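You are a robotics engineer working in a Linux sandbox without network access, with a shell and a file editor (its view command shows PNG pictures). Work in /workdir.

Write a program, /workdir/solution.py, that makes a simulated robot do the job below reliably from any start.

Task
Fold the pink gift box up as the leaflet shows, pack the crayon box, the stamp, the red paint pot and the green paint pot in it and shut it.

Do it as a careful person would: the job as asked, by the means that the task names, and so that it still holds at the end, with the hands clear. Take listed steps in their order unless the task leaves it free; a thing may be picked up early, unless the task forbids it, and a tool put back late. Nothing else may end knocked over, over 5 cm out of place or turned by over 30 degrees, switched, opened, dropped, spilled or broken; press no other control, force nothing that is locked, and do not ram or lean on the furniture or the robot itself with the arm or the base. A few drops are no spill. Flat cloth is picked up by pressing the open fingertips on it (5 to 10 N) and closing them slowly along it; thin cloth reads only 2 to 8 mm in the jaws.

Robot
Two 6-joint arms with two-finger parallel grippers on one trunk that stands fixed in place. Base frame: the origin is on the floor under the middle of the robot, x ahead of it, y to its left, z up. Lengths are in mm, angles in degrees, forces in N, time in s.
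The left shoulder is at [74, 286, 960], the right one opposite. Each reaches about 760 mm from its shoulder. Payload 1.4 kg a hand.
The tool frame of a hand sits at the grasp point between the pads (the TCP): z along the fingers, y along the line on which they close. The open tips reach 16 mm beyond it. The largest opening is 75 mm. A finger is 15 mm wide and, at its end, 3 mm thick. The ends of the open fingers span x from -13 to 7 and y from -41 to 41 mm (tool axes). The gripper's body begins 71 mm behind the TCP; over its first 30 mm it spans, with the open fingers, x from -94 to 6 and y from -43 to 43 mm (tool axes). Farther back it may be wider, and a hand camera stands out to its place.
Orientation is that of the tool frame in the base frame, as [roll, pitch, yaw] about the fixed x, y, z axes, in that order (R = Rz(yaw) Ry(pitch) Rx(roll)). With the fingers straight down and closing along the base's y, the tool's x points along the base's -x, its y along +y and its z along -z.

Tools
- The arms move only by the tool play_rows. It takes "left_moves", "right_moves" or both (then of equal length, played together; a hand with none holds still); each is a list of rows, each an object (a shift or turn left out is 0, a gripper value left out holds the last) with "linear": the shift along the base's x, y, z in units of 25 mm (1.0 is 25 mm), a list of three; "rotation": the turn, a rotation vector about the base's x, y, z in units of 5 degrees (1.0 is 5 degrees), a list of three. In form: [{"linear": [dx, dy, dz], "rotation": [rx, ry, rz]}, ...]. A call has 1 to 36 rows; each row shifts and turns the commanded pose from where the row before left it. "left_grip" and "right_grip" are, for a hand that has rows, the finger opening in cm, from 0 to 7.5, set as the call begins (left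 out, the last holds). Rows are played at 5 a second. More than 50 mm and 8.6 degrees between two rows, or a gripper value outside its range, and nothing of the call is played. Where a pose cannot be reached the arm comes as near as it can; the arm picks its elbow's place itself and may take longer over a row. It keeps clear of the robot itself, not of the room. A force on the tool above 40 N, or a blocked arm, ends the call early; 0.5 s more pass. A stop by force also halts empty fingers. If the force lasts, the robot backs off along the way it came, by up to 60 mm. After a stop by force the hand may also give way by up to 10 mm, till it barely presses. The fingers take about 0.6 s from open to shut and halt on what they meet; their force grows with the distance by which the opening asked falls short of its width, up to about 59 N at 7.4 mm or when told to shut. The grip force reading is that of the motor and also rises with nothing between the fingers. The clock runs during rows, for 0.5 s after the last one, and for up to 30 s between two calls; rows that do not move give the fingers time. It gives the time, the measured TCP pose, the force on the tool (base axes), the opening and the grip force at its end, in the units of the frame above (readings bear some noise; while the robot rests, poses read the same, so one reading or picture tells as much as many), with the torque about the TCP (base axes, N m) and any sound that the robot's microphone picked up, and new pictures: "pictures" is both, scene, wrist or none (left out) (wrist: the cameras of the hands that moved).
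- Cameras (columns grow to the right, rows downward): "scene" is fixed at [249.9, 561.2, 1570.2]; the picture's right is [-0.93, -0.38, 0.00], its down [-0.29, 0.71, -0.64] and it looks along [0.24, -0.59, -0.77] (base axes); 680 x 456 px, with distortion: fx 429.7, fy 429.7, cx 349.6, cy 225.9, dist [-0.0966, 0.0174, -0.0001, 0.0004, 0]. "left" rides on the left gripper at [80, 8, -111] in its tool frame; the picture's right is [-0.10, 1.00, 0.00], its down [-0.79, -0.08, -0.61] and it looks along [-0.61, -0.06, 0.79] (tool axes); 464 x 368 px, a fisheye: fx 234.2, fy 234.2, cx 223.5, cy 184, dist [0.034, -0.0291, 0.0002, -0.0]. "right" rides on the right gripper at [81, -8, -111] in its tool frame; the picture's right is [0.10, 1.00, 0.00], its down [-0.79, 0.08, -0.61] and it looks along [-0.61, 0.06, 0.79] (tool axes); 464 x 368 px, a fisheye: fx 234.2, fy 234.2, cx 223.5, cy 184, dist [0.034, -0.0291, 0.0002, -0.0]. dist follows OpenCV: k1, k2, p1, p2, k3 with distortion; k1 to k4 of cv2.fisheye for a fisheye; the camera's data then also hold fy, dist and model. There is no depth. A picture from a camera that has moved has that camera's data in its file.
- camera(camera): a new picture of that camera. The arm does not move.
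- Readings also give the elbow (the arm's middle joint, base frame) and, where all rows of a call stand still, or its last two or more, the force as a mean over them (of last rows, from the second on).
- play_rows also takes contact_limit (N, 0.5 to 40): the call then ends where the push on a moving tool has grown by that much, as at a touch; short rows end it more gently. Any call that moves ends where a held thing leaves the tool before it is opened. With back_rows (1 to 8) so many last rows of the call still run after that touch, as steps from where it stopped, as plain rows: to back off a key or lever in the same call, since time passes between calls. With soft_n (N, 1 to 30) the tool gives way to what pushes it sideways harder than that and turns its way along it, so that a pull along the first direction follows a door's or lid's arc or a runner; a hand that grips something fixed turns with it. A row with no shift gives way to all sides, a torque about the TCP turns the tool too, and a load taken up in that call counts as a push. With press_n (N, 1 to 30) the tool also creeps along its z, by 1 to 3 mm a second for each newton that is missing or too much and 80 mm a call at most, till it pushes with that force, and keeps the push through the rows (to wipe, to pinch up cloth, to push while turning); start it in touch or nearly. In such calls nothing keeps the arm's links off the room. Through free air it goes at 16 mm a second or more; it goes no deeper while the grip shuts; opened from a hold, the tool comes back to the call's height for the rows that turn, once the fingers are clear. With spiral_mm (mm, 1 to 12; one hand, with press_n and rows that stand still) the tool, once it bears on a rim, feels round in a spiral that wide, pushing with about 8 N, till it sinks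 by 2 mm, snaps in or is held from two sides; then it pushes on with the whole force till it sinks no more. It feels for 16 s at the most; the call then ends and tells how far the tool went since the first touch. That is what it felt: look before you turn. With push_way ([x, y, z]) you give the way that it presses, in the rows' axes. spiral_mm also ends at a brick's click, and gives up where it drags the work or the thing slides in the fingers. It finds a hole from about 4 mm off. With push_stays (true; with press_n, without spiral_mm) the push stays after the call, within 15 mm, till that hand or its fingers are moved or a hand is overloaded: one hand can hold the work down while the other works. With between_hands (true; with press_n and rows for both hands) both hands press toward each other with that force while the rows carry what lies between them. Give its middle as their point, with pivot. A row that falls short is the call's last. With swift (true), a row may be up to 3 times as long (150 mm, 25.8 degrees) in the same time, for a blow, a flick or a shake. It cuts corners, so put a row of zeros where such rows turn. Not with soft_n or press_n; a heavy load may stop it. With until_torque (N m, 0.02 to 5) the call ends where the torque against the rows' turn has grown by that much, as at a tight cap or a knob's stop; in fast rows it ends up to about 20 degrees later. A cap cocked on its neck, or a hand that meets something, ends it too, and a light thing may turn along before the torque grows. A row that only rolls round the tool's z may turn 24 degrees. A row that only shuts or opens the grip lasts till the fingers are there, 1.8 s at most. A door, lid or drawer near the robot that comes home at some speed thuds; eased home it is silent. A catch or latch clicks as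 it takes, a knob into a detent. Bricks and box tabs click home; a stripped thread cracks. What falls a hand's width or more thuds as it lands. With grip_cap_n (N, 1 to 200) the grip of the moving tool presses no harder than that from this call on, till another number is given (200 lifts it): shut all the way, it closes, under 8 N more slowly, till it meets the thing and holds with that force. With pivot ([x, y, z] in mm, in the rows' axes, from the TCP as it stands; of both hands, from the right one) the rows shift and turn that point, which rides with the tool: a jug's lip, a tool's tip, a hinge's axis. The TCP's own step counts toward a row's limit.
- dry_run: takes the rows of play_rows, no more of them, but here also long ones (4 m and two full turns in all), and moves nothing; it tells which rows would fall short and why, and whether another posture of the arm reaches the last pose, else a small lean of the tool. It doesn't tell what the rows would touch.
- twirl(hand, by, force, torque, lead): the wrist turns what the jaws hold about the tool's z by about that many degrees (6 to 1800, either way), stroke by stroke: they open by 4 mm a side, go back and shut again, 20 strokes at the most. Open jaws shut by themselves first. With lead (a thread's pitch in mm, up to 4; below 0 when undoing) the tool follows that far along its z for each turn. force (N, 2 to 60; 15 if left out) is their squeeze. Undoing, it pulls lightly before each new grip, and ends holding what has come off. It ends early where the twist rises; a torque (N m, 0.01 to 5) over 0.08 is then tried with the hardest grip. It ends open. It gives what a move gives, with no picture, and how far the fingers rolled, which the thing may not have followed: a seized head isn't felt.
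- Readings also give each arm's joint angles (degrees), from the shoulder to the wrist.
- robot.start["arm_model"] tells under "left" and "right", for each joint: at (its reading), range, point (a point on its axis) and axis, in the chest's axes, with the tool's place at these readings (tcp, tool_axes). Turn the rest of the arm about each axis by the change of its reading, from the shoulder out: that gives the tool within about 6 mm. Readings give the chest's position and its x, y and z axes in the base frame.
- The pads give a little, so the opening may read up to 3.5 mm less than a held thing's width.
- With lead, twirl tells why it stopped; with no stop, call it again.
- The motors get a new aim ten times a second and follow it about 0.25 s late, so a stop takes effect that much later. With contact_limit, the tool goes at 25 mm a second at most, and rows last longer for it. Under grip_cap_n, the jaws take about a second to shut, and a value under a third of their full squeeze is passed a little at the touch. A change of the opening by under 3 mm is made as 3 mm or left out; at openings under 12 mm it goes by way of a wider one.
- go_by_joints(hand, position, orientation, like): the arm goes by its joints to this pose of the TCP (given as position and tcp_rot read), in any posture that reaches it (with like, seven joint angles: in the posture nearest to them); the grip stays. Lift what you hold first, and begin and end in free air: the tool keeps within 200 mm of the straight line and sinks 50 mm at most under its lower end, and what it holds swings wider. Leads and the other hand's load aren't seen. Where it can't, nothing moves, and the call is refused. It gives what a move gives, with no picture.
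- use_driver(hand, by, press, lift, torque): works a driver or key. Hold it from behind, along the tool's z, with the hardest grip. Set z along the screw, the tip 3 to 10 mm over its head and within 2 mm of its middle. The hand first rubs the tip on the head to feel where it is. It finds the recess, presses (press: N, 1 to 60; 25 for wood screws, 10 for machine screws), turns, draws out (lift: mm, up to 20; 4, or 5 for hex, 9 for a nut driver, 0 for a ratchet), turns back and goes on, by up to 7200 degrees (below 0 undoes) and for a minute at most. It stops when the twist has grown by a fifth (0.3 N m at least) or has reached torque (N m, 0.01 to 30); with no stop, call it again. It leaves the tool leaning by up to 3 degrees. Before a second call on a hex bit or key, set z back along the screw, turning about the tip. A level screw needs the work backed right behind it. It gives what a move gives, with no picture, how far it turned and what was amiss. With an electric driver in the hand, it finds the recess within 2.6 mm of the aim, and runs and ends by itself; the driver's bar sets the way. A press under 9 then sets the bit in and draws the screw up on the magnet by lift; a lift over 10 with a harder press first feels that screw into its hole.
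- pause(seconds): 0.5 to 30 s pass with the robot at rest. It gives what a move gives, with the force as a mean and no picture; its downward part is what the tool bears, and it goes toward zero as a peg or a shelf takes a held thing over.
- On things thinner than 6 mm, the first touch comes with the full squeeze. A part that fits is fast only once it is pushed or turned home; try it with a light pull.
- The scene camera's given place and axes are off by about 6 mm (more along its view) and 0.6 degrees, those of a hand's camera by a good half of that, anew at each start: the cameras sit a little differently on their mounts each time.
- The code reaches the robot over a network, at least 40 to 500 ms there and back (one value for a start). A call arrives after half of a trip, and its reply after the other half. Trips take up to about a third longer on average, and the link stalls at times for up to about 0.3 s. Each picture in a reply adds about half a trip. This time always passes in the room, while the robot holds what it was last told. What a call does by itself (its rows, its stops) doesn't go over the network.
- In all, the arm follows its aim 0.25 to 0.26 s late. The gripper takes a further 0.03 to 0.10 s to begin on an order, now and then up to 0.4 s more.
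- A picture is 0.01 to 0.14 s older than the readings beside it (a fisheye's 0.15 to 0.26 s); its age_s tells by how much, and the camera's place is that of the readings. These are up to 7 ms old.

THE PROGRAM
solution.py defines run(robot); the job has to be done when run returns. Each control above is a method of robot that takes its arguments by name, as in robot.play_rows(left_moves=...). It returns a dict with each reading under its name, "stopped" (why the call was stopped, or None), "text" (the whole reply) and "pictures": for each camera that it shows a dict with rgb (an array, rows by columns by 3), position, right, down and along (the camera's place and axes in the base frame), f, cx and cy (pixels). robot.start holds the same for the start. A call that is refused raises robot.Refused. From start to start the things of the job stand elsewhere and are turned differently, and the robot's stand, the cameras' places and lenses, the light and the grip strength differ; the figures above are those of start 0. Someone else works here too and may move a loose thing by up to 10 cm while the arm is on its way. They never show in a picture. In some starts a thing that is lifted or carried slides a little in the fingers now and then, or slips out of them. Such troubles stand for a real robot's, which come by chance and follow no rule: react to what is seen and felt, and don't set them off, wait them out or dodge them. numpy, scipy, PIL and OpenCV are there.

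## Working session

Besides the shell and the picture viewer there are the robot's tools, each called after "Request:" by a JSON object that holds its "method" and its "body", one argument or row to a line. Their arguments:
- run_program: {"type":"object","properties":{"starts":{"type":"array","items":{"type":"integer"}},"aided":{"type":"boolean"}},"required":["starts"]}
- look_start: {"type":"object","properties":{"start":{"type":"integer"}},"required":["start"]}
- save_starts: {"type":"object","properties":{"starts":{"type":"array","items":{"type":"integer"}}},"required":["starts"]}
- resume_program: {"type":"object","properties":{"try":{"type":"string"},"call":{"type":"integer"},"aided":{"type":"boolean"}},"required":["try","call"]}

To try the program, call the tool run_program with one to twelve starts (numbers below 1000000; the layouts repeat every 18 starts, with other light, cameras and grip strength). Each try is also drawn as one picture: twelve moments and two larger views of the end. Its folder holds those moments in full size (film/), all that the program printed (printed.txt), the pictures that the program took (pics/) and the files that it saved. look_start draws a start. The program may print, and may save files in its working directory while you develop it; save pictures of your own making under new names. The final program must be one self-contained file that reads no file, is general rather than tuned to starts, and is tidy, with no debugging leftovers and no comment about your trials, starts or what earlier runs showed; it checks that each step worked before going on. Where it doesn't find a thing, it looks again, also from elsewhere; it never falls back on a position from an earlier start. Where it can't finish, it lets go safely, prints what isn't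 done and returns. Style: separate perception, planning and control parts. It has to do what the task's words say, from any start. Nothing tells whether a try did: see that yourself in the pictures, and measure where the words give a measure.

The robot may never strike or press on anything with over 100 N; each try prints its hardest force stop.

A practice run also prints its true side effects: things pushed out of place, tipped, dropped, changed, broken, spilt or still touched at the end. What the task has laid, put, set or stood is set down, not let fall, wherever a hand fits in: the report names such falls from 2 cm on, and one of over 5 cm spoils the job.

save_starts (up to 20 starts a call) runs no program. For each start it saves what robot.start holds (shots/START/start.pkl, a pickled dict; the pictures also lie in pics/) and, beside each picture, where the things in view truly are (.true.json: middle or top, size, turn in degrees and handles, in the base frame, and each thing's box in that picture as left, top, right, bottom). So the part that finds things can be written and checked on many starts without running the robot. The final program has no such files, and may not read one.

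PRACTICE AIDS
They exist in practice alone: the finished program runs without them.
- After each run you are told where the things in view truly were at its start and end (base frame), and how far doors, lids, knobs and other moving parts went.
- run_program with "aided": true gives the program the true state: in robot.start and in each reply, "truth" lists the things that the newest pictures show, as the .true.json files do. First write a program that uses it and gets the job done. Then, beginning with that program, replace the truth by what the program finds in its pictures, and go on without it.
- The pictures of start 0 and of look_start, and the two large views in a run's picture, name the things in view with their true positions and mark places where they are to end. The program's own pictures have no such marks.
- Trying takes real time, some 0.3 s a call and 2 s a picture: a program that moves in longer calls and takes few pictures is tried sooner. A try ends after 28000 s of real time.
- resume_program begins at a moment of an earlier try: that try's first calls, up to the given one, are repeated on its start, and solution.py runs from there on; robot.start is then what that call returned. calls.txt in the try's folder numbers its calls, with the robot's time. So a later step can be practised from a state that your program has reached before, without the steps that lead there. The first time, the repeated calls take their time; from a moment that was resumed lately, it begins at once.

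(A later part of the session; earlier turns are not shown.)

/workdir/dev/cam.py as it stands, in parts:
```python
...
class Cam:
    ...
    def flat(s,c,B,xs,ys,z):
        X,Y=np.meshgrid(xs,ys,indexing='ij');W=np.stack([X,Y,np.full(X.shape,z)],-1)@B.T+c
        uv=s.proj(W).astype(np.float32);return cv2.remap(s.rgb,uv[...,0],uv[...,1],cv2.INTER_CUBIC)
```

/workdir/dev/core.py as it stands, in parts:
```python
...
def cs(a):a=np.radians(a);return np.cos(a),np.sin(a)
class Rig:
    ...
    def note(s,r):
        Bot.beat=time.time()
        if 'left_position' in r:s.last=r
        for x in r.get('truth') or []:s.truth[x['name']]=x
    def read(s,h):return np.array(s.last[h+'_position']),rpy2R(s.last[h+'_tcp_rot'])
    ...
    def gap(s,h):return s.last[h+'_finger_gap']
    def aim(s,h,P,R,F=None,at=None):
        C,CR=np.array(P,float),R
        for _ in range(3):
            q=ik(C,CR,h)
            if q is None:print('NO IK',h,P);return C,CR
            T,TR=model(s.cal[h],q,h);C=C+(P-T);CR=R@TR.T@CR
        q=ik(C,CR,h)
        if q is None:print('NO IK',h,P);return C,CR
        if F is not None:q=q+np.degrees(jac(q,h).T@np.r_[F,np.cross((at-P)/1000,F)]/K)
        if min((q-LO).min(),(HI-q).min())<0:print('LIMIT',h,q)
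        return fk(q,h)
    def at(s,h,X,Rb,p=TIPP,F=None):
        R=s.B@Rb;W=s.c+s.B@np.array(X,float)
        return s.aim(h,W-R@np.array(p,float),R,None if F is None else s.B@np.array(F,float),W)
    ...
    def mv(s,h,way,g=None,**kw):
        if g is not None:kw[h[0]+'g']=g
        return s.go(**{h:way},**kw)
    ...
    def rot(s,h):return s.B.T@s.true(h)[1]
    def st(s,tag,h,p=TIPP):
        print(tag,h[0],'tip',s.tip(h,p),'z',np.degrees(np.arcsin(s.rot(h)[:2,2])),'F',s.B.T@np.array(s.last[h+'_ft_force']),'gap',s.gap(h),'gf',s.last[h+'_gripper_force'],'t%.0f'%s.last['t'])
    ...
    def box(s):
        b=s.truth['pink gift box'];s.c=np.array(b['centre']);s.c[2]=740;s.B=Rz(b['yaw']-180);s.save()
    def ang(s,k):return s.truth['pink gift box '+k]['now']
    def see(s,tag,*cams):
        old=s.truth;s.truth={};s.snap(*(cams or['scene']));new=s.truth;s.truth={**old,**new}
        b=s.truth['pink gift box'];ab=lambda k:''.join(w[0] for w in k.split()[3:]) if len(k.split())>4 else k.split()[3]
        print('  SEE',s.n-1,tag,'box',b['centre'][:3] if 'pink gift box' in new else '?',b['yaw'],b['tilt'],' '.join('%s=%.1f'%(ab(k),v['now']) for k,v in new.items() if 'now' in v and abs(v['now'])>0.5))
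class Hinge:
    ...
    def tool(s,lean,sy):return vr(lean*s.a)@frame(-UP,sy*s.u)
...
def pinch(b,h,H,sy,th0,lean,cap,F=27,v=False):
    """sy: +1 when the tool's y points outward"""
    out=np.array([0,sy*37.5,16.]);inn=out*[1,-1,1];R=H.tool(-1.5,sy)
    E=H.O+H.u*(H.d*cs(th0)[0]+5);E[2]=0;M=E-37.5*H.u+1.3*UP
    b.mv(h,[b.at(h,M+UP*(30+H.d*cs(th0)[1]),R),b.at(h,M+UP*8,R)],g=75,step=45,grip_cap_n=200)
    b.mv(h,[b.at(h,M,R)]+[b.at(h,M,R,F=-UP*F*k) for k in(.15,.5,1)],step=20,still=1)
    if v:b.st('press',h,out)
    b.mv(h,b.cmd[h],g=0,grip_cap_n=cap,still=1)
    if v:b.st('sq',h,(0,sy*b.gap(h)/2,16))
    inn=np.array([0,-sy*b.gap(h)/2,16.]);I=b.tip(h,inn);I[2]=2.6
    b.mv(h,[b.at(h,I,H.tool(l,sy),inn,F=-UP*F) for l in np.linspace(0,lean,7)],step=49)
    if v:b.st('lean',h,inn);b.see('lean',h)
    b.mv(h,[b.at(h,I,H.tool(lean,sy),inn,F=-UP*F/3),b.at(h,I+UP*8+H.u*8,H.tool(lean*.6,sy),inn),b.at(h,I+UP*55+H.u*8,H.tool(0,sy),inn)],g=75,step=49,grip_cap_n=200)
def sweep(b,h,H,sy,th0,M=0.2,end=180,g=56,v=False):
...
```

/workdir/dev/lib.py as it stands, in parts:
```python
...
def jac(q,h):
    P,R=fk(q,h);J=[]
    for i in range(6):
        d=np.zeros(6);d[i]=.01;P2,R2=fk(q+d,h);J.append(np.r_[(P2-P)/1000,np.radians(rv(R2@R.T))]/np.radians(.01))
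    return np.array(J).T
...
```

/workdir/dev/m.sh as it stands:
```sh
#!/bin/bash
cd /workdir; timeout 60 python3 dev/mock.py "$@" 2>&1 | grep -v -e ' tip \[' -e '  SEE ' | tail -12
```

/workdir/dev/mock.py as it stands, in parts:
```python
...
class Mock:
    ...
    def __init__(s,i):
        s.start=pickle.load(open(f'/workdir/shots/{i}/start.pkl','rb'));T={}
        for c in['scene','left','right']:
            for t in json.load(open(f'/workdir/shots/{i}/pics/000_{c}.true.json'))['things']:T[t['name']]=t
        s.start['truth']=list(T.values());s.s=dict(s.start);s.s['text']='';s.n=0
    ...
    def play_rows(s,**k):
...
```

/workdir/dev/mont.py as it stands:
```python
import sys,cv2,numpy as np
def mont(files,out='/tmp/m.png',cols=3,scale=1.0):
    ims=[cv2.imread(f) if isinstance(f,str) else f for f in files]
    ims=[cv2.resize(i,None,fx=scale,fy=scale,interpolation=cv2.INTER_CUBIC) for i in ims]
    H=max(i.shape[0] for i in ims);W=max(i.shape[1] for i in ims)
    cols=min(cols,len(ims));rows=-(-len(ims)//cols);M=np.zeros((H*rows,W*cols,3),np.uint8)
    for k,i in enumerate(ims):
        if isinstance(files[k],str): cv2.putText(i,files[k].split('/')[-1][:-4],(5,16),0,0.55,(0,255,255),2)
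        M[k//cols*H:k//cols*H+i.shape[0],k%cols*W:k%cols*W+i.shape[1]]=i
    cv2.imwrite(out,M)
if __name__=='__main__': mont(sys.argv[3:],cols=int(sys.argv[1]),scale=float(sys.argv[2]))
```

Request:
{"method": "resume_program", "body": {
  "try": "030_start11",
  "call": 25,
  "aided": true
}}

```text
start 11: the program ran to its end; ended at 78 s after 17 calls; force stops 0; side effects: gift box is still touched; picture: runs/031_start11/film.png
truly, at the start (base frame, mm): pink gift box middle [401.0, 124.0, 741.0], turned -179.0 degrees; crayon box middle [475.0, -313.0, 757.0], turned -88.0 degrees; pink gift box inside top [402.0, 122.0, 743.0], turned -179.0 degrees; stamp middle [310.0, -309.0, 758.0], turned -97.0 degrees; red paint pot middle [394.0, -273.0, 763.0], turned -111.0 degrees; green paint pot middle [392.0, -349.0, 763.0], turned -71.0 degrees; pink gift box right back ear middle [295.0, 23.0, 741.0], turned to 0.0 degrees (shut 90.0, open 0.0); pink gift box right side middle [292.0, 122.0, 741.0], turned to 0.0 degrees (shut 90.0, open 0.0); goods board middle [390.0, -311.0, 744.0], turned -91.0 degrees; pink gift box right lid wing middle [307.0, -74.0, 741.0], turned to 0.0 degrees (shut 90.0, open 0.0); pink gift box back wall middle [404.0, 25.0, 741.0], turned to -0.0 degrees (shut 90.0, open 0.0); pink gift box lid flap middle [408.0, -158.0, 741.0], turned to 0.0 degrees (shut 90.0, open 0.0); pink gift box lid middle [406.0, -69.0, 741.0], turned to 0.0 degrees (shut 90.0, open 0.0); pink gift box right front ear middle [290.0, 223.0, 741.0], turned to -0.0 degrees (shut 90.0, open 0.0); pink gift box front wall middle [399.0, 223.0, 741.0], turned to -0.0 degrees (shut 90.0, open 0.0); pink gift box wall top middle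 [398.0, 249.0, 741.0], turned to -0.0 degrees (shut 90.0, open 0.0)
truly, at the end (base frame, mm): pink gift box middle [447.0, 229.0, 741.0], turned 177.0 degrees; pink gift box inside top [447.0, 228.0, 743.0], turned 177.0 degrees; stamp middle [310.0, -309.0, 758.0], turned -97.0 degrees; green paint pot middle [392.0, -349.0, 763.0], turned -71.0 degrees; pink gift box back wall middle [442.0, 130.0, 742.0], turned to 0.0 degrees (shut 90.0, open 0.0); pink gift box right back ear middle [334.0, 136.0, 748.0], turned to 0.0 degrees (shut 90.0, open 0.0); pink gift box right side middle [339.0, 235.0, 748.0], turned to 16.1 degrees (shut 90.0, open 0.0); pink gift box right front ear middle [344.0, 336.0, 748.0], turned to 0.0 degrees (shut 90.0, open 0.0); pink gift box lid middle [437.0, 36.0, 742.0], turned to -0.0 degrees (shut 90.0, open 0.0); pink gift box right lid wing middle [338.0, 38.0, 742.0], turned to 0.0 degrees (shut 90.0, open 0.0); pink gift box left back ear middle [551.0, 126.0, 742.0], turned to 0.4 degrees (shut 90.0, open 0.0); pink gift box front wall middle [452.0, 329.0, 742.0], turned to 0.0 degrees (shut 90.0, open 0.0); pink gift box left side middle [556.0, 224.0, 742.0], turned to 0.8 degrees (shut 90.0, open 0.0); pink gift box wall top middle [453.0, 354.0, 742.0], turned to -0.0 degrees (shut 90.0, open 0.0); pink gift box inner wall middle [454.0, 380.0, 742.0], turned to 0.1 degrees (shut 90.0, open 0.0); pink gift box left lid wing middle [536.0, 29.0, 742.0], turned to 0.3 degrees (shut 90.0, open 0.0)
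truly, parts that move: pink gift box right back ear turns from 90 (shut) to 0 (open) degrees: 0 at the start, 0 to 0 on the way, 0 at the end; pink gift box right side turns from 90 (shut) to 0 (open) degrees: 0 at the start, 0 to 48.7 on the way, 16.1 at the end; pink gift box right lid wing turns from 90 (shut) to 0 (open) degrees: 0 at the start, 0 to 0 on the way, 0 at the end; pink gift box back wall turns from 90 (shut) to 0 (open) degrees: -0 at the start, -0 to 0.2 on the way, 0 at the end; pink gift box lid flap turns from 90 (shut) to 0 (open) degrees: 0 at the start, 0 to 0 on the way, 0 at the end; pink gift box lid turns from 90 (shut) to 0 (open) degrees: 0 at the start, -0.1 to 0 on the way, -0 at the end; pink gift box right front ear turns from 90 (shut) to 0 (open) degrees: -0 at the start, -0 to -0 on the way, 0 at the end; pink gift box front wall turns from 90 (shut) to 0 (open) degrees: -0 at the start, -0 to -0 on the way, 0 at the end
restored 0.5 030
F10 r tip [ -3.6 -63.6  -2.4] z [-0.3 25.1] F [-0.9 -1.3 10.9] gap 0.0 gf 40.5 t55
F13 r tip [ -3.8 -64.6  -3.1] z [-0.4 25. ] F [-1.6 -1.7 13.4] gap 0.0 gf 40.7 t56
STOP stopped in row 3 (right hand): the arm was blocked (hand on something outside); the commanded pose is now the measured one []
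F15 r tip [  2.  -54.7   4.3] z [ 0.7 27.2] F [ 1.7  1.8 -1.3] gap 0.0 gf 40.3 t58
STOP stopped in row 7 (right hand): the arm was blocked (hand on something outside); the commanded pose is now the measured one []
again r tip [  1.  -54.6   3. ] z [ 0.7 27.2] F [-2.  -1.6  0.8] gap 0.0 gf 41.2 t61
down l tip [-134.2   32.6    5.4] z [-0.2 -1. ] F [-0.1 -0.1  1. ] gap 56.0 gf 0.2 t63
sweep45 l tip [-82.   32.7  21.8] z [ 6.8 -0.9] F [-1.3  0.1 -2.2] gap 56.0 gf 0.8 t65
  SEE 0  box [448.0, 229.0, 742.0] 177.0 0 rs=31.1
sweep77 l tip [-59.6  34.5  33.9] z [ 7.3 -0.5] F [-2.7  0.2 -1.2] gap 56.0 gf 0.0 t67
  SEE 1  box [459.0, 228.0, 742.0] 175.0 0 rs=21.7
sweep109 l tip [-24.6  34.5  37.2] z [11.2 -0.6] F [-2.4 -0.1  0.1] gap 56.0 gf 0.0 t70
  SEE 2  box [459.0, 228.0, 742.0] 175.0 0 rs=21.7
sweep141 l tip [-23.2  36.8  19.9] z [8.6 0.3] F [-1.   0.1  1.1] gap 56.0 gf 0.0 t72
  SEE 3  box [459.0, 228.0, 742.0] 175.0 0 rs=21.7
sweep173 l tip [-34.7  39.    4.5] z [4.5 0.6] F [0.3 0.2 7.9] gap 55.8 gf 0.2 t75
  SEE 4  box [459.0, 228.0, 742.0] 175.0 0 rs=10.6
  SEE 5 swept box [447.0, 229.0, 741.0] 177.0 0 rs=16.1 ls=0.8
hold r tip [  0.8 -58.5   1.3] z [ 0.7 26.2] F [-0.3 -0.1  0.6] gap 0.0 gf 40.6 t77
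```

```bash
cd /workdir
python3 - <<'E'
s=open('dev/core.py').read()
s=s.replace("""        if F is not None:q=q+np.degrees(jac(q,h).T@np.r_[F,np.cross((at-P)/1000,F)]/K)
""","""        if F is not None:
            J=jac(q,h);dq=J.T@np.r_[F,np.cross((at-P)/1000,F)]/K;s.scale=min(1,.088/(np.linalg.norm(J[:3]@dq)+1e-9));q=q+np.degrees(dq)*s.scale
""")
s+='''
def pinch2(b,h,H,sy,th0,lean,cap,gaps=(),F=24,dmax=46,side=0,v=False,rows=7):
    d=min(dmax,75-5-H.d*cs(th0)[0]);I=H.O-H.u*d+UP*1.3;inn=lambda g:np.array([0,-sy*g/2,16.]);R=H.tool(-1.5,sy)
    b.mv(h,[b.at(h,I+UP*(25+H.d*cs(th0)[1]),R,inn(75)),b.at(h,I+UP*8,R,inn(75))],g=75,step=45,grip_cap_n=200)
    b.mv(h,[b.at(h,I,R,inn(75))]+[b.at(h,I,R,inn(55),F=-UP*F*k) for k in(.15,.5,1)],step=20)
    if v:b.st('press %.2f'%b.scale,h,inn(75))
    rel=lambda l:np.arcsin(min(.9,cs(th0)[1]+d/H.d*cs(l)[1]));gap=lambda l:H.d*np.cos(rel(l))+d*cs(l)[0]
    g=gap(lean)-5
    b.mv(h,b.at(h,I,R,inn(gap(0)),F=-UP*F),g=g,grip_cap_n=cap)
    if v:b.st('sq',h,inn(b.gap(h)))
    Fv=-UP*F-H.u*side
    b.mv(h,[b.at(h,I,H.tool(l,sy),inn(gap(l)),F=Fv) for l in np.linspace(0,lean,rows+1)[1:]],step=49)
    if v:b.st('lean %.2f'%b.scale,h,inn(b.gap(h)));b.see('lean',h)
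    for g in gaps:
        b.mv(h,b.at(h,I,H.tool(lean,sy),inn(g),F=Fv),g=g,step=8)
        if v:b.st('g%d'%g,h,inn(b.gap(h)));b.see('',h)
    b.mv(h,[b.at(h,I,H.tool(lean,sy),inn(g),F=Fv*.3),b.at(h,I+UP*6,H.tool(lean,sy),inn(g))],step=30)
    b.mv(h,[b.at(h,I+UP*20-H.u*10,H.tool(lean*.7,sy),inn(75)),b.at(h,I+UP*75,H.tool(0,sy),inn(75))],g=75,step=25,grip_cap_n=200)
'''
open('dev/core.py','w').write(s)
E
cat > solution.py <<'E'
import sys
sys.path.insert(0,'/workdir/dev')
from core import *
def run(robot):
    b=Rig(robot,900);h='right';R=tool(90,27,165)
    b.mv(h,[b.at(h,[0,-65,60],R),b.at(h,[0,-300,170],tool(90,20,90))],step=45)
    h='left';H=Hinge((-86.5,0),(-1,0),45.3)
    pinch2(b,h,H,1,21.5,33,20,(44,36,29,23,18,14),v=True);b.see('free',h);b.box()
    th=b.ang('right side')
    pinch2(b,h,H,1,th,25,20,(55,45,37,30,24,19,14),v=True);b.see('free',h);b.box()
E
dev/m.sh 11 30
```

```text
restored 0.0 030
MOCK DONE calls 43 t 80.10000000000004
```

Request:
{"method": "resume_program", "body": {
  "try": "030_start11",
  "call": 25,
  "aided": true
}}

```text
start 11: the program ran to its end; ended at 108 s after 43 calls; force stops 0; side effects: none; picture: runs/032_start11/film.png
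truly, at the start (base frame, mm): pink gift box middle [401.0, 124.0, 741.0], turned -179.0 degrees; crayon box middle [475.0, -313.0, 757.0], turned -88.0 degrees; pink gift box inside top [402.0, 122.0, 743.0], turned -179.0 degrees; stamp middle [310.0, -309.0, 758.0], turned -97.0 degrees; red paint pot middle [394.0, -273.0, 763.0], turned -111.0 degrees; green paint pot middle [392.0, -349.0, 763.0], turned -71.0 degrees; pink gift box right back ear middle [295.0, 23.0, 741.0], turned to 0.0 degrees (shut 90.0, open 0.0); pink gift box right side middle [292.0, 122.0, 741.0], turned to 0.0 degrees (shut 90.0, open 0.0); goods board middle [390.0, -311.0, 744.0], turned -91.0 degrees; pink gift box right lid wing middle [307.0, -74.0, 741.0], turned to 0.0 degrees (shut 90.0, open 0.0); pink gift box back wall middle [404.0, 25.0, 741.0], turned to -0.0 degrees (shut 90.0, open 0.0); pink gift box lid flap middle [408.0, -158.0, 741.0], turned to 0.0 degrees (shut 90.0, open 0.0); pink gift box lid middle [406.0, -69.0, 741.0], turned to 0.0 degrees (shut 90.0, open 0.0); pink gift box right front ear middle [290.0, 223.0, 741.0], turned to -0.0 degrees (shut 90.0, open 0.0); pink gift box front wall middle [399.0, 223.0, 741.0], turned to -0.0 degrees (shut 90.0, open 0.0); pink gift box wall top middle [398.0, 249.0, 741.0], turned to -0.0 degrees (shut 90.0, open 0.0)
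truly, at the end (base frame, mm): pink gift box middle [445.0, 230.0, 742.0], turned 179.0 degrees; pink gift box inside top [445.0, 228.0, 743.0], turned 179.0 degrees; stamp middle [310.0, -309.0, 758.0], turned -97.0 degrees; green paint pot middle [392.0, -349.0, 763.0], turned -71.0 degrees; pink gift box right side middle [354.0, 231.0, 764.0], turned to 78.4 degrees (shut 90.0, open 0.0); pink gift box right back ear middle [352.0, 133.0, 763.0], turned to -1.3 degrees (shut 90.0, open 0.0); pink gift box right front ear middle [355.0, 333.0, 763.0], turned to -1.2 degrees (shut 90.0, open 0.0); pink gift box back wall middle [444.0, 131.0, 742.0], turned to 0.0 degrees (shut 90.0, open 0.0); pink gift box front wall middle [447.0, 329.0, 742.0], turned to 0.0 degrees (shut 90.0, open 0.0); pink gift box lid flap middle [441.0, -53.0, 741.0], turned to 0.0 degrees (shut 90.0, open 0.0); pink gift box wall top middle [447.0, 355.0, 742.0], turned to -0.0 degrees (shut 90.0, open 0.0); pink gift box inner wall middle [448.0, 381.0, 742.0], turned to 0.0 degrees (shut 90.0, open 0.0); pink gift box right lid wing middle [343.0, 35.0, 742.0], turned to 0.0 degrees (shut 90.0, open 0.0); pink gift box lid middle [442.0, 37.0, 742.0], turned to -0.0 degrees (shut 90.0, open 0.0); pink gift box left side middle [555.0, 228.0, 742.0], turned to 0.1 degrees (shut 90.0, open 0.0); pink gift box left lid wing middle [542.0, 32.0, 742.0], turned to 0.0 degrees (shut 90.0, open 0.0)
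truly, parts that move: pink gift box right back ear turns from 90 (shut) to 0 (open) degrees: 0 at the start, -4.2 to 0 on the way, -1.3 at the end; pink gift box right side turns from 90 (shut) to 0 (open) degrees: 0 at the start, 0 to 136.2 on the way, 78.4 at the end; pink gift box right lid wing turns from 90 (shut) to 0 (open) degrees: 0 at the start, 0 to 0 on the way, 0 at the end; pink gift box back wall turns from 90 (shut) to 0 (open) degrees: -0 at the start, -0 to 0.1 on the way, 0 at the end; pink gift box lid flap turns from 90 (shut) to 0 (open) degrees: 0 at the start, 0 to 0 on the way, 0 at the end; pink gift box lid turns from 90 (shut) to 0 (open) degrees: 0 at the start, -0.1 to 0 on the way, -0 at the end; pink gift box right front ear turns from 90 (shut) to 0 (open) degrees: -0 at the start, -4.1 to -0 on the way, -1.2 at the end; pink gift box front wall turns from 90 (shut) to 0 (open) degrees: -0 at the start, -0 to 0.3 on the way, 0 at the end
0.7 21.5] gap 51.6 gf 5.0 t64
  SEE 0 lean box [408.0, 232.0, 741.0] -178.0 0 rs=76.3
g44 l tip [-64.9   0.9   0.4] z [-34.7   0.1] F [-3.6  0.4 23.7] gap 45.2 gf 5.4 t66
  SEE 1  box [414.0, 233.0, 741.0] -179.0 0 rs=67.5
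g36 l tip [-69.9   2.3   0.9] z [-35.9   0.1] F [-5.6 -0.6 23.2] gap 38.8 gf 16.0 t68
  SEE 2  box [420.0, 233.0, 741.0] -179.0 0 rs=59.9
g29 l tip [-69.7   0.9   0.8] z [-36.6   0.5] F [ 3.1 -1.4 21.8] gap 38.8 gf 16.1 t70
  SEE 3  box [420.0, 233.0, 741.0] -179.0 0 rs=60.9
g23 l tip [-69.8   1.3   0.6] z [-37.1   0.5] F [-5.6  0.4 24. ] gap 38.8 gf 15.3 t72
  SEE 4  box [420.0, 233.0, 741.0] -179.0 0 rs=61.3
g18 l tip [-69.7   0.9   0.4] z [-37.7   0.5] F [-6.4  1.7 25.4] gap 38.8 gf 16.2 t76
  SEE 5  box [420.0, 233.0, 741.0] -179.0 0 rs=62.0
g14 l tip [-68.9   2.3   0.7] z [-38.    0.3] F [ 3.8 -1.5 22.7] gap 38.8 gf 15.7 t77
  SEE 6  box [420.0, 233.0, 741.0] -179.0 0 rs=62.6
STOP stopped in row 3 (left hand): the held thing left the tool; the commanded pose is now the measured one []
  SEE 7 free box [428.0, 231.0, 742.0] -179.0 0 rs=38.2
press 1.00 l tip [-55.7   1.3  -2.9] z [-0.5  0.2] F [-2.6 -0.5 24.3] gap 74.8 gf 0.1 t86
sq l tip [-56.1   0.9  -1.3] z [ 0.7 -0.1] F [ 0.8 -0.7 21.8] gap 67.6 gf 5.2 t88
lean 1.00 l tip [-47.1   1.1   0.3] z [-23.2   0.4] F [-4.1  0.4 23.8] gap 47.6 gf 0.1 t90
  SEE 8 lean box [428.0, 231.0, 741.0] -179.0 0 rs=95.7
g55 l tip [-47.3   0.3   0.5] z [-23.8   0. ] F [ 2.8 -0.3 25. ] gap 54.0 gf 0.1 t92
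  SEE 9  box [428.0, 231.0, 741.0] -179.0 0 rs=87.1
g45 l tip [-47.6   0.9   0.2] z [-24.2   0. ] F [-3.9 -0.2 26.1] gap 47.2 gf 0.0 t94
  SEE 10  box [428.0, 231.0, 741.0] -179.0 0 rs=100.4
g37 l tip [-48.1   1.    0.1] z [-23.8   0.1] F [-3.3  0.1 24.6] gap 36.0 gf 0.0 t95
  SEE 11  box [428.0, 231.0, 741.0] -179.0 0 rs=109.8
g30 l tip [-48.6   1.    0.2] z [-23.8   0. ] F [-2.2 -0.4 25.5] gap 30.4 gf 1.1 t98
  SEE 12  box [428.0, 231.0, 741.0] -179.0 0 rs=121.4
g24 l tip [-49.6   0.8   0. ] z [-24.4   0.1] F [-1.5 -1.3 24.7] gap 25.0 gf 5.4 t99
  SEE 13  box [428.0, 231.0, 741.0] -179.0 0 rs=134.9 rbe=-1.2 rfe=-1.2
g19 l tip [-55.3   0.4   0.2] z [-25.6  -0.3] F [-0.5 -0.5 24. ] gap 20.0 gf 4.5 t101
  SEE 14  box [428.0, 231.0, 741.0] -179.0 0 rs=136.2 rbe=-3.6 rfe=-3.7
g14 l tip [-61.9   0.9   0.3] z [-26.9  -0.4] F [-3.3  0.5 24.6] gap 14.8 gf 3.8 t103
  SEE 15  box [427.0, 231.0, 741.0] -179.0 0 rs=136.1 rbe=-4.2 rfe=-4.1
  SEE 16 free box [445.0, 230.0, 742.0] 179.0 0 rs=78.4 rbe=-1.3 rfe=-1.2
```

```bash
cd /workdir; head -8 runs/032_start11/printed.txt; ls runs/032_start11/pics | head -30; cd runs/032_start11/pics; python3 /workdir/dev/mont.py 3 1 $(ls *left.png | sed -n '1p;2p;3p;10p;14p;16p')
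```

```text
restored 0.5 030
press 1.00 l tip [-65.9  -0.7  -1.6] z [-1.9 -0.3] F [-0.3  1.1 23.8] gap 75.0 gf 0.2 t60
sq l tip [-67.2  -0.9  -1.7] z [-0.8 -0.5] F [ 3.6  0.1 22.1] gap 70.2 gf 16.2 t61
lean 1.00 l tip [-58.6  -0.8   0.6] z [-32.7  -0.1] F [ 3.3  0.7 21.5] gap 51.6 gf 5.0 t64
  SEE 0 lean box [408.0, 232.0, 741.0] -178.0 0 rs=76.3
g44 l tip [-64.9   0.9   0.4] z [-34.7   0.1] F [-3.6  0.4 23.7] gap 45.2 gf 5.4 t66
  SEE 1  box [414.0, 233.0, 741.0] -179.0 0 rs=67.5
g36 l tip [-69.9   2.3   0.9] z [-35.9   0.1] F [-5.6 -0.6 23.2] gap 38.8 gf 16.0 t68
034_left.json
034_left.png
042_left.json
042_left.png
044_left.json
044_left.png
046_left.json
046_left.png
049_left.json
049_left.png
051_left.json
051_left.png
054_left.json
054_left.png
056_left.json
056_left.png
060_left.json
060_left.png
066_left.json
066_left.png
068_left.json
068_left.png
071_left.json
071_left.png
073_left.json
073_left.png
075_left.json
075_left.png
078_left.json
078_left.png
```

View /tmp/m.png

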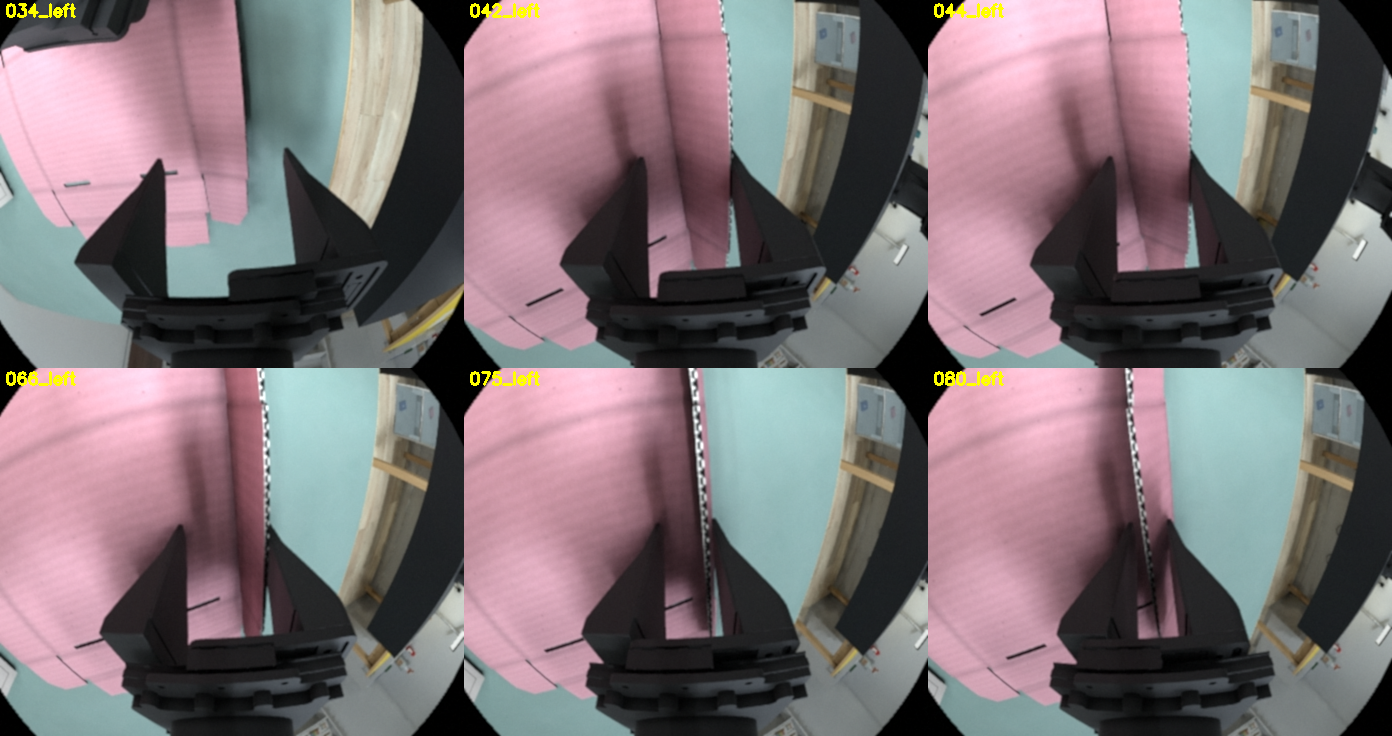

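```bash
cd /workdir
cat > solution.py <<'E'
import sys
sys.path.insert(0,'/workdir/dev')
from core import *
def run(robot):
    b=Rig(robot,900);h='right';R=tool(90,27,165);X=np.array([-2,-59,2.6])
    b.mv(h,[b.at(h,X,R,F=[0,0,-F]) for F in(4,8,25)],still=2,step=25);b.st('hold %.2f'%b.scale,h)
    h='left';H=Hinge((-86.5,35),(-1,0),45.3)
    sweep(b,h,H,1,21.5,M=.08,v=True);b.see('swept',h);b.st('hold','right');b.box()
    H=Hinge((86.5,35),(1,0),45.3)
    b.mv(h,b.at(h,[0,45,90],H.tool(0,-1)))
    pinch(b,h,H,-1,0,22,10,v=True);b.see('p1',h);b.box()
    pinch(b,h,H,-1,b.ang('left side'),22,10,v=True);b.see('p2',h);b.box();b.st('hold','right')
E
sed -i 's/b.mv(h,b.cmd\[h\],g=0,grip_cap_n=cap,still=1)/b.mv(h,b.cmd[h],g=0,grip_cap_n=cap)/' dev/core.py; dev/m.sh 11 30
```

```text
restored 0.0 030
MOCK DONE calls 29 t 79.59999999999998
```

Request:
{"method": "resume_program", "body": {
  "try": "030_start11",
  "call": 25,
  "aided": true
}}

```text
start 11: the program ran to its end; ended at 103 s after 29 calls; force stops 0; side effects: gift box is still touched; picture: runs/033_start11/film.png
truly, at the start (base frame, mm): pink gift box middle [401.0, 124.0, 741.0], turned -179.0 degrees; crayon box middle [475.0, -313.0, 757.0], turned -88.0 degrees; pink gift box inside top [402.0, 122.0, 743.0], turned -179.0 degrees; stamp middle [310.0, -309.0, 758.0], turned -97.0 degrees; red paint pot middle [394.0, -273.0, 763.0], turned -111.0 degrees; green paint pot middle [392.0, -349.0, 763.0], turned -71.0 degrees; pink gift box right back ear middle [295.0, 23.0, 741.0], turned to 0.0 degrees (shut 90.0, open 0.0); pink gift box right side middle [292.0, 122.0, 741.0], turned to 0.0 degrees (shut 90.0, open 0.0); goods board middle [390.0, -311.0, 744.0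], turned -91.0 degrees; pink gift box right lid wing middle [307.0, -74.0, 741.0], turned to 0.0 degrees (shut 90.0, open 0.0); pink gift box back wall middle [404.0, 25.0, 741.0], turned to -0.0 degrees (shut 90.0, open 0.0); pink gift box lid flap middle [408.0, -158.0, 741.0], turned to 0.0 degrees (shut 90.0, open 0.0); pink gift box lid middle [406.0, -69.0, 741.0], turned to 0.0 degrees (shut 90.0, open 0.0); pink gift box right front ear middle [290.0, 223.0, 741.0], turned to -0.0 degrees (shut 90.0, open 0.0); pink gift box front wall middle [399.0, 223.0, 741.0], turned to -0.0 degrees (shut 90.0, open 0.0); pink gift box wall top middle [398.0, 249.0, 741.0], turned to -0.0 degrees (shut 90.0, open 0.0)
truly, at the end (base frame, mm): pink gift box middle [432.0, 224.0, 741.0], turned 171.0 degrees; crayon box middle [475.0, -313.0, 757.0], turned -88.0 degrees; pink gift box inside top [432.0, 222.0, 743.0], turned 171.0 degrees; stamp middle [310.0, -309.0, 758.0], turned -97.0 degrees; red paint pot middle [394.0, -273.0, 763.0], turned -111.0 degrees; green paint pot middle [392.0, -349.0, 763.0], turned -71.0 degrees; pink gift box back wall middle [417.0, 125.0, 742.0], turned to 0.0 degrees (shut 90.0, open 0.0); pink gift box left side middle [540.0, 207.0, 743.0], turned to 4.6 degrees (shut 90.0, open 0.0); pink gift box left front ear middle [555.0, 308.0, 743.0], turned to 0.0 degrees (shut 90.0, open 0.0); pink gift box right back ear middle [311.0, 142.0, 750.0], turned to 0.0 degrees (shut 90.0, open 0.0); pink gift box left back ear middle [525.0, 110.0, 744.0], turned to 1.3 degrees (shut 90.0, open 0.0); pink gift box right side middle [326.0, 240.0, 750.0], turned to 22.0 degrees (shut 90.0, open 0.0); pink gift box lid middle [403.0, 32.0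, 742.0], turned to -0.0 degrees (shut 90.0, open 0.0); pink gift box front wall middle [447.0, 322.0, 742.0], turned to 0.0 degrees (shut 90.0, open 0.0); pink gift box wall top middle [451.0, 347.0, 742.0], turned to -0.0 degrees (shut 90.0, open 0.0); pink gift box right lid wing middle [305.0, 44.0, 742.0], turned to 0.0 degrees (shut 90.0, open 0.0)
truly, parts that move: pink gift box right back ear turns from 90 (shut) to 0 (open) degrees: 0 at the start, 0 to 0 on the way, 0 at the end; pink gift box right side turns from 90 (shut) to 0 (open) degrees: 0 at the start, 0 to 42.6 on the way, 22 at the end; pink gift box right lid wing turns from 90 (shut) to 0 (open) degrees: 0 at the start, 0 to 0 on the way, 0 at the end; pink gift box back wall turns from 90 (shut) to 0 (open) degrees: -0 at the start, -0 to 0.2 on the way, 0 at the end; pink gift box lid flap turns from 90 (shut) to 0 (open) degrees: 0 at the start, 0 to 0 on the way, 0 at the end; pink gift box lid turns from 90 (shut) to 0 (open) degrees: 0 at the start, 0 to 0 on the way, -0 at the end; pink gift box right front ear turns from 90 (shut) to 0 (open) degrees: -0 at the start, -0 to -0 on the way, 0 at the end; pink gift box front wall turns from 90 (shut) to 0 (open) degrees: -0 at the start, -0 to -0 on the way, 0 at the end
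restored 0.5 030
hold 0.43 r tip [ -4.3 -64.4  -2.5] z [-0.4 25.1] F [ 0.1 -0.  12.3] gap 0.0 gf 40.5 t55
down l tip [-134.7   31.9    5.4] z [ 0.2 -0.9] F [ 1.8  0.4 -0.2] gap 56.0 gf 0.2 t57
sweep45 l tip [-122.3   33.2   16.5] z [-0.8 -1. ] F [-3.1 -0.2 -1.9] gap 56.2 gf 1.8 t59
  SEE 0  box [407.0, 232.0, 741.0] -178.0 0 rs=37.1
sweep77 l tip [-100.6   35.4   28.6] z [-0.7 -0.1] F [-4.4  0.2 -0.6] gap 56.2 gf 1.1 t61
  SEE 1  box [422.0, 227.0, 742.0] 175.0 0 rs=42.5 lbe=1.4
sweep109 l tip [-93.9  37.6  26.9] z [-3.   0.4] F [-5.7  1.   0.5] gap 56.4 gf 2.0 t63
  SEE 2  box [428.0, 225.0, 741.0] 173.0 0 rs=39.0 lbe=1.3
sweep141 l tip [-93.5  38.8  17.6] z [-5.8  0.9] F [-10.6   1.9   3.7] gap 56.4 gf 2.8 t65
  SEE 3  box [432.0, 223.0, 741.0] 172.0 0 rs=25.4 lbe=1.3
sweep173 l tip [-95.2  39.3  11.4] z [-7.8  0.6] F [-7.5  2.  11.1] gap 56.4 gf 2.7 t68
  SEE 4  box [432.0, 223.0, 741.0] 171.0 0 rs=18.3 lbe=1.3
  SEE 5 swept box [432.0, 223.0, 741.0] 171.0 0 rs=22.0 lbe=1.3
hold r tip [  4.2 -70.1  -3. ] z [ 1.4 24.2] F [-0.  -1.1 12.3] gap 0.0 gf 40.3 t70
press l tip [133.9  36.9  -4.2] z [-2.4  0.1] F [ 0.6  0.8 19.4] gap 74.8 gf 0.1 t76
sq l tip [131.4  37.1  -4.1] z [-2.4 -0. ] F [ 1.1  0.9 20.8] gap 69.4 gf 11.4 t82
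lean l tip [48.9 37.2 -2.4] z [18.8 -0.7] F [ 3.2  0.7 15.7] gap 45.8 gf 0.1 t85
  SEE 6 lean box [432.0, 223.0, 741.0] 171.0 0 ls=2.4 lbe=1.3 rs=22.0
  SEE 7 p1 box [432.0, 223.0, 741.0] 171.0 0 ls=2.4 lbe=1.3 rs=22.0
press l tip [133.5  35.1  -4.8] z [-2.4 -0.6] F [ 4.6  1.  19.9] gap 74.6 gf 0.1 t92
sq l tip [131.2  34.5  -4.3] z [-2.4 -0.6] F [ 3.7  1.5 19.8] gap 69.2 gf 8.7 t97
lean l tip [54.3 33.9 -1.2] z [19.8 -0.6] F [ 3.9  1.9 14.4] gap 53.2 gf 0.0 t100
  SEE 8 lean box [432.0, 224.0, 741.0] 171.0 0 ls=4.6 lbe=1.3 rs=22.0
  SEE 9 p2 box [432.0, 224.0, 741.0] 171.0 0 ls=4.6 lbe=1.3 rs=22.0
hold r tip [ -8.9 -63.8  -3. ] z [-3.3 24.2] F [-0.4 -1.9 13.2] gap 0.0 gf 40.3 t102
```

```bash
cd /workdir; head -12 $(ls -d runs/* | tail -1)/printed.txt
```

```text
restored 0.5 030
hold 0.43 r tip [ -4.3 -64.4  -2.5] z [-0.4 25.1] F [ 0.1 -0.  12.3] gap 0.0 gf 40.5 t55
down l tip [-134.7   31.9    5.4] z [ 0.2 -0.9] F [ 1.8  0.4 -0.2] gap 56.0 gf 0.2 t57
sweep45 l tip [-122.3   33.2   16.5] z [-0.8 -1. ] F [-3.1 -0.2 -1.9] gap 56.2 gf 1.8 t59
  SEE 0  box [407.0, 232.0, 741.0] -178.0 0 rs=37.1
sweep77 l tip [-100.6   35.4   28.6] z [-0.7 -0.1] F [-4.4  0.2 -0.6] gap 56.2 gf 1.1 t61
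  SEE 1  box [422.0, 227.0, 742.0] 175.0 0 rs=42.5 lbe=1.4
sweep109 l tip [-93.9  37.6  26.9] z [-3.   0.4] F [-5.7  1.   0.5] gap 56.4 gf 2.0 t63
  SEE 2  box [428.0, 225.0, 741.0] 173.0 0 rs=39.0 lbe=1.3
sweep141 l tip [-93.5  38.8  17.6] z [-5.8  0.9] F [-10.6   1.9   3.7] gap 56.4 gf 2.8 t65
  SEE 3  box [432.0, 223.0, 741.0] 172.0 0 rs=25.4 lbe=1.3
sweep173 l tip [-95.2  39.3  11.4] z [-7.8  0.6] F [-7.5  2.  11.1] gap 56.4 gf 2.7 t68
```

```bash
cd /workdir; cd dev; timeout 100 python3 - <<'E'
from core import *
h='left'
print('max vertical N at 92 mm; rows reach, cols lean az (direction the tip leads, rel. to radial): 0=far wall,90,180=near wall')
for lean in(0,22):
  for r in(220,260,300,340,380,420,460,500):
    o=[]
    for az in(0,45,90,135,180):
        u=np.r_[cs(az),0];best=0
        for sy in(1,-1):
            H=Hinge((0,0),u,45);R=H.tool(lean,sy);p=np.array([0,-sy*32,16.]);W=np.array([60+r,300,743.]);P=W-R@p;q=ik(P,R,h)
            if q is None or min((q-LO).min(),(HI-q).min())<0:continue
            J=jac(q,h);dq=J.T@np.r_[-UP,np.cross((W-P)/1000,-UP)]/K;best=max(best,.092/np.linalg.norm(J[:3]@dq))
        o.append(best)
    print(lean,r,np.array(o))
E
cat > ../solution.py <<'E'
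import sys
sys.path.insert(0,'/workdir/dev')
from core import *
def run(robot):
    b=Rig(robot,900);h='right';R=tool(90,27,165);X=np.array([-2,-59,2.6])
    b.mv(h,[b.at(h,X,R,F=[0,0,-F]) for F in(4,8,10)],still=1,step=25);b.st('hold %.2f'%b.scale,h)
    q=b.q(h);J=jac(q,h);d=J@(J.T@np.r_[-UP,0,0,0]/K);print(d[:3]*1000,np.degrees(d[3:]))
    for F in(16,22,28):
        lin=d[:3]*1000*6*[1,1,0]/8/25;rot=np.degrees(d[3:])*6/8/5
        r=robot.play_rows(right_moves=[{'linear':lin.tolist(),'rotation':rot.tolist()}]*8+[{'linear':[0,0,0]}]*6,press_n=F,push_way=[0,0,-1],push_stays=True);b.note(r)
        print([l for l in r['text'].split('\n') if ':' not in l[:22]],r['stopped']);b.st('press%d'%F,h)
        if r['stopped']:break
    h='left';b.mv(h,b.at(h,[-100,60,90],tool(0,0,90)),still=5);b.st('later','right');b.see('',h)
E
./m.sh 11 30
```

```text
max vertical N at 92 mm; rows reach, cols lean az (direction the tip leads, rel. to radial): 0=far wall,90,180=near wall
0 220 [81.3 98.5 98.1 70.5 42.6]
0 260 [65.1 78.4 78.1 58.3 37.8]
0 300 [52.3 61.6 61.7 48.6 33.6]
0 340 [42.7 49.1 49.4 40.9 30. ]
0 380 [35.4 39.8 40.3 34.8 26.8]
0 420 [29.9 33.  33.6 29.9 24. ]
0 460 [25.6 27.9 28.5 26.  21.6]
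0 500 [22.5  0.   0.  22.9 19.5]
22 220 [29.7 52.5 73.4 57.8 56.7]
22 260 [26.8 44.1 62.7 53.7 52.6]
22 300 [24.2 37.5 52.4 47.8 46.8]
22 340 [21.9 32.2 43.6 41.6 40.7]
22 380 [19.9 28.  36.5 35.8 35.1]
22 420 [18.1 24.5 30.9 30.7 30.3]
22 460 [16.5 21.6 26.6  0.   0. ]
22 500 [15.1 19.2  0.   0.   0. ]
restored 0.0 030
[-2.4 -3.2 -4.2] [-0.7  0.5 -0.1]
[''] None
[''] None
[''] None
MOCK DONE calls 6 t 65.6
```

Request:
{"method": "resume_program", "body": {
  "try": "030_start11",
  "call": 25,
  "aided": true
}}

```text
start 11: the program ran to its end; ended at 62 s after 4 calls; force stops 0; side effects: gift box is still touched; picture: runs/034_start11/film.png
truly, at the start (base frame, mm): pink gift box middle [401.0, 124.0, 741.0], turned -179.0 degrees; crayon box middle [475.0, -313.0, 757.0], turned -88.0 degrees; pink gift box inside top [402.0, 122.0, 743.0], turned -179.0 degrees; stamp middle [310.0, -309.0, 758.0], turned -97.0 degrees; red paint pot middle [394.0, -273.0, 763.0], turned -111.0 degrees; green paint pot middle [392.0, -349.0, 763.0], turned -71.0 degrees; pink gift box right back ear middle [295.0, 23.0, 741.0], turned to 0.0 degrees (shut 90.0, open 0.0); pink gift box right side middle [292.0, 122.0, 741.0], turned to 0.0 degrees (shut 90.0, open 0.0); goods board middle [390.0, -311.0, 744.0], turned -91.0 degrees; pink gift box right lid wing middle [307.0, -74.0, 741.0], turned to 0.0 degrees (shut 90.0, open 0.0); pink gift box back wall middle [404.0, 25.0, 741.0], turned to -0.0 degrees (shut 90.0, open 0.0); pink gift box lid flap middle [408.0, -158.0, 741.0], turned to 0.0 degrees (shut 90.0, open 0.0); pink gift box lid middle [406.0, -69.0, 741.0], turned to 0.0 degrees (shut 90.0, open 0.0); pink gift box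 right front ear middle [290.0, 223.0, 741.0], turned to -0.0 degrees (shut 90.0, open 0.0); pink gift box front wall middle [399.0, 223.0, 741.0], turned to -0.0 degrees (shut 90.0, open 0.0); pink gift box wall top middle [398.0, 249.0, 741.0], turned to -0.0 degrees (shut 90.0, open 0.0)
truly, at the end (base frame, mm): pink gift box middle [407.0, 233.0, 742.0], turned -178.0 degrees; pink gift box inside top [407.0, 231.0, 743.0], turned -178.0 degrees; stamp middle [310.0, -309.0, 758.0], turned -97.0 degrees; pink gift box back wall middle [411.0, 134.0, 741.0], turned to -0.0 degrees (shut 90.0, open 0.0); pink gift box right front ear middle [296.0, 331.0, 750.0], turned to 0.0 degrees (shut 90.0, open 0.0); pink gift box right back ear middle [304.0, 130.0, 750.0], turned to 0.0 degrees (shut 90.0, open 0.0); pink gift box right side middle [300.0, 229.0, 750.0], turned to 21.5 degrees (shut 90.0, open 0.0); pink gift box left back ear middle [520.0, 139.0, 742.0], turned to 0.0 degrees (shut 90.0, open 0.0); pink gift box lid middle [414.0, 40.0, 741.0], turned to 0.0 degrees (shut 90.0, open 0.0); pink gift box left side middle [516.0, 237.0, 742.0], turned to 0.1 degrees (shut 90.0, open 0.0); pink gift box front wall middle [403.0, 332.0, 742.0], turned to 0.0 degrees (shut 90.0, open 0.0); pink gift box wall top middle [402.0, 358.0, 742.0], turned to -0.0 degrees (shut 90.0, open 0.0); pink gift box right lid wing middle [316.0, 33.0, 742.0], turned to 0.0 degrees (shut 90.0, open 0.0); pink gift box left lid wing middle [514.0, 41.0, 742.0], turned to 0.0 degrees (shut 90.0, open 0.0); pink gift box inner wall middle [401.0, 383.0, 742.0], turned to 0.0 degrees (shut 90.0, open 0.0); pink gift box left front ear middle [512.0, 339.0, 742.0], turned to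 0.0 degrees (shut 90.0, open 0.0)
truly, parts that move: pink gift box right back ear turns from 90 (shut) to 0 (open) degrees: 0 at the start, 0 to 0 on the way, 0 at the end; pink gift box right side turns from 90 (shut) to 0 (open) degrees: 0 at the start, 0 to 21.5 on the way, 21.5 at the end; pink gift box right lid wing turns from 90 (shut) to 0 (open) degrees: 0 at the start, 0 to 0 on the way, 0 at the end; pink gift box back wall turns from 90 (shut) to 0 (open) degrees: -0 at the start, -0 to -0 on the way, -0 at the end; pink gift box lid flap turns from 90 (shut) to 0 (open) degrees: 0 at the start, 0 to 0 on the way, 0 at the end; pink gift box lid turns from 90 (shut) to 0 (open) degrees: 0 at the start, 0 to 0 on the way, 0 at the end; pink gift box right front ear turns from 90 (shut) to 0 (open) degrees: -0 at the start, -0 to -0 on the way, 0 at the end; pink gift box front wall turns from 90 (shut) to 0 (open) degrees: -0 at the start, -0 to -0 on the way, 0 at the end
restored 0.5 030
hold 1.00 r tip [ -3.8 -64.2  -2.3] z [-0.4 25.2] F [ 0.3  0.1 10.1] gap 0.0 gf 40.9 t55
[-2.9 -3.9 -6. ] [-0.9  0.7 -0.1]
["right joints allow a turn about the tool's z of: [70.0, 0.0]", 'stopped in row 14 (right hand): the arm was blocked (hand on something outside); the commanded pose is now the measured one'] stopped in row 14 (right hand): the arm was blocked (hand on something outside); the commanded pose is now the measured one
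press16 r tip [  0.3 -56.6   3. ] z [ 0.  26.3] F [ 0.8  0.5 -0.7] gap 0.0 gf 40.7 t59
later r tip [ -1.6 -59.1   1.3] z [-0.5 25.6] F [0.8 0.7 0.1] gap 0.0 gf 40.7 t61
  SEE 0  box [407.0, 233.0, 742.0] -178.0 0 rs=21.5
```

```bash
cd /workdir/dev; timeout 100 python3 - <<'E'
from core import *
from mont import mont
ims=[]
for i in range(18):
    s=pickle.load(open(f'/workdir/shots/{i}/start.pkl','rb'));cam=Cam(s['pictures']['scene'])
    im=cam.flat(np.array([0,0,740.]),np.eye(3),np.arange(900,100,-4.),np.arange(900,-500,-4.),0)[...,::-1].copy()
    for x in range(200,900,100):cv2.line(im,(0,(900-x)//4),(6 if x!=500 else 350,(900-x)//4),(0,0,255))
    for y in range(-400,900,100):cv2.line(im,((900-y)//4,0),((900-y)//4,6 if y else 200),(0,0,255))
    cv2.putText(im,str(i),(5,20),0,.6,(0,255,255),2);ims.append(im)
mont(ims,cols=4,scale=1.1)
E
```

```text
(no output)
```

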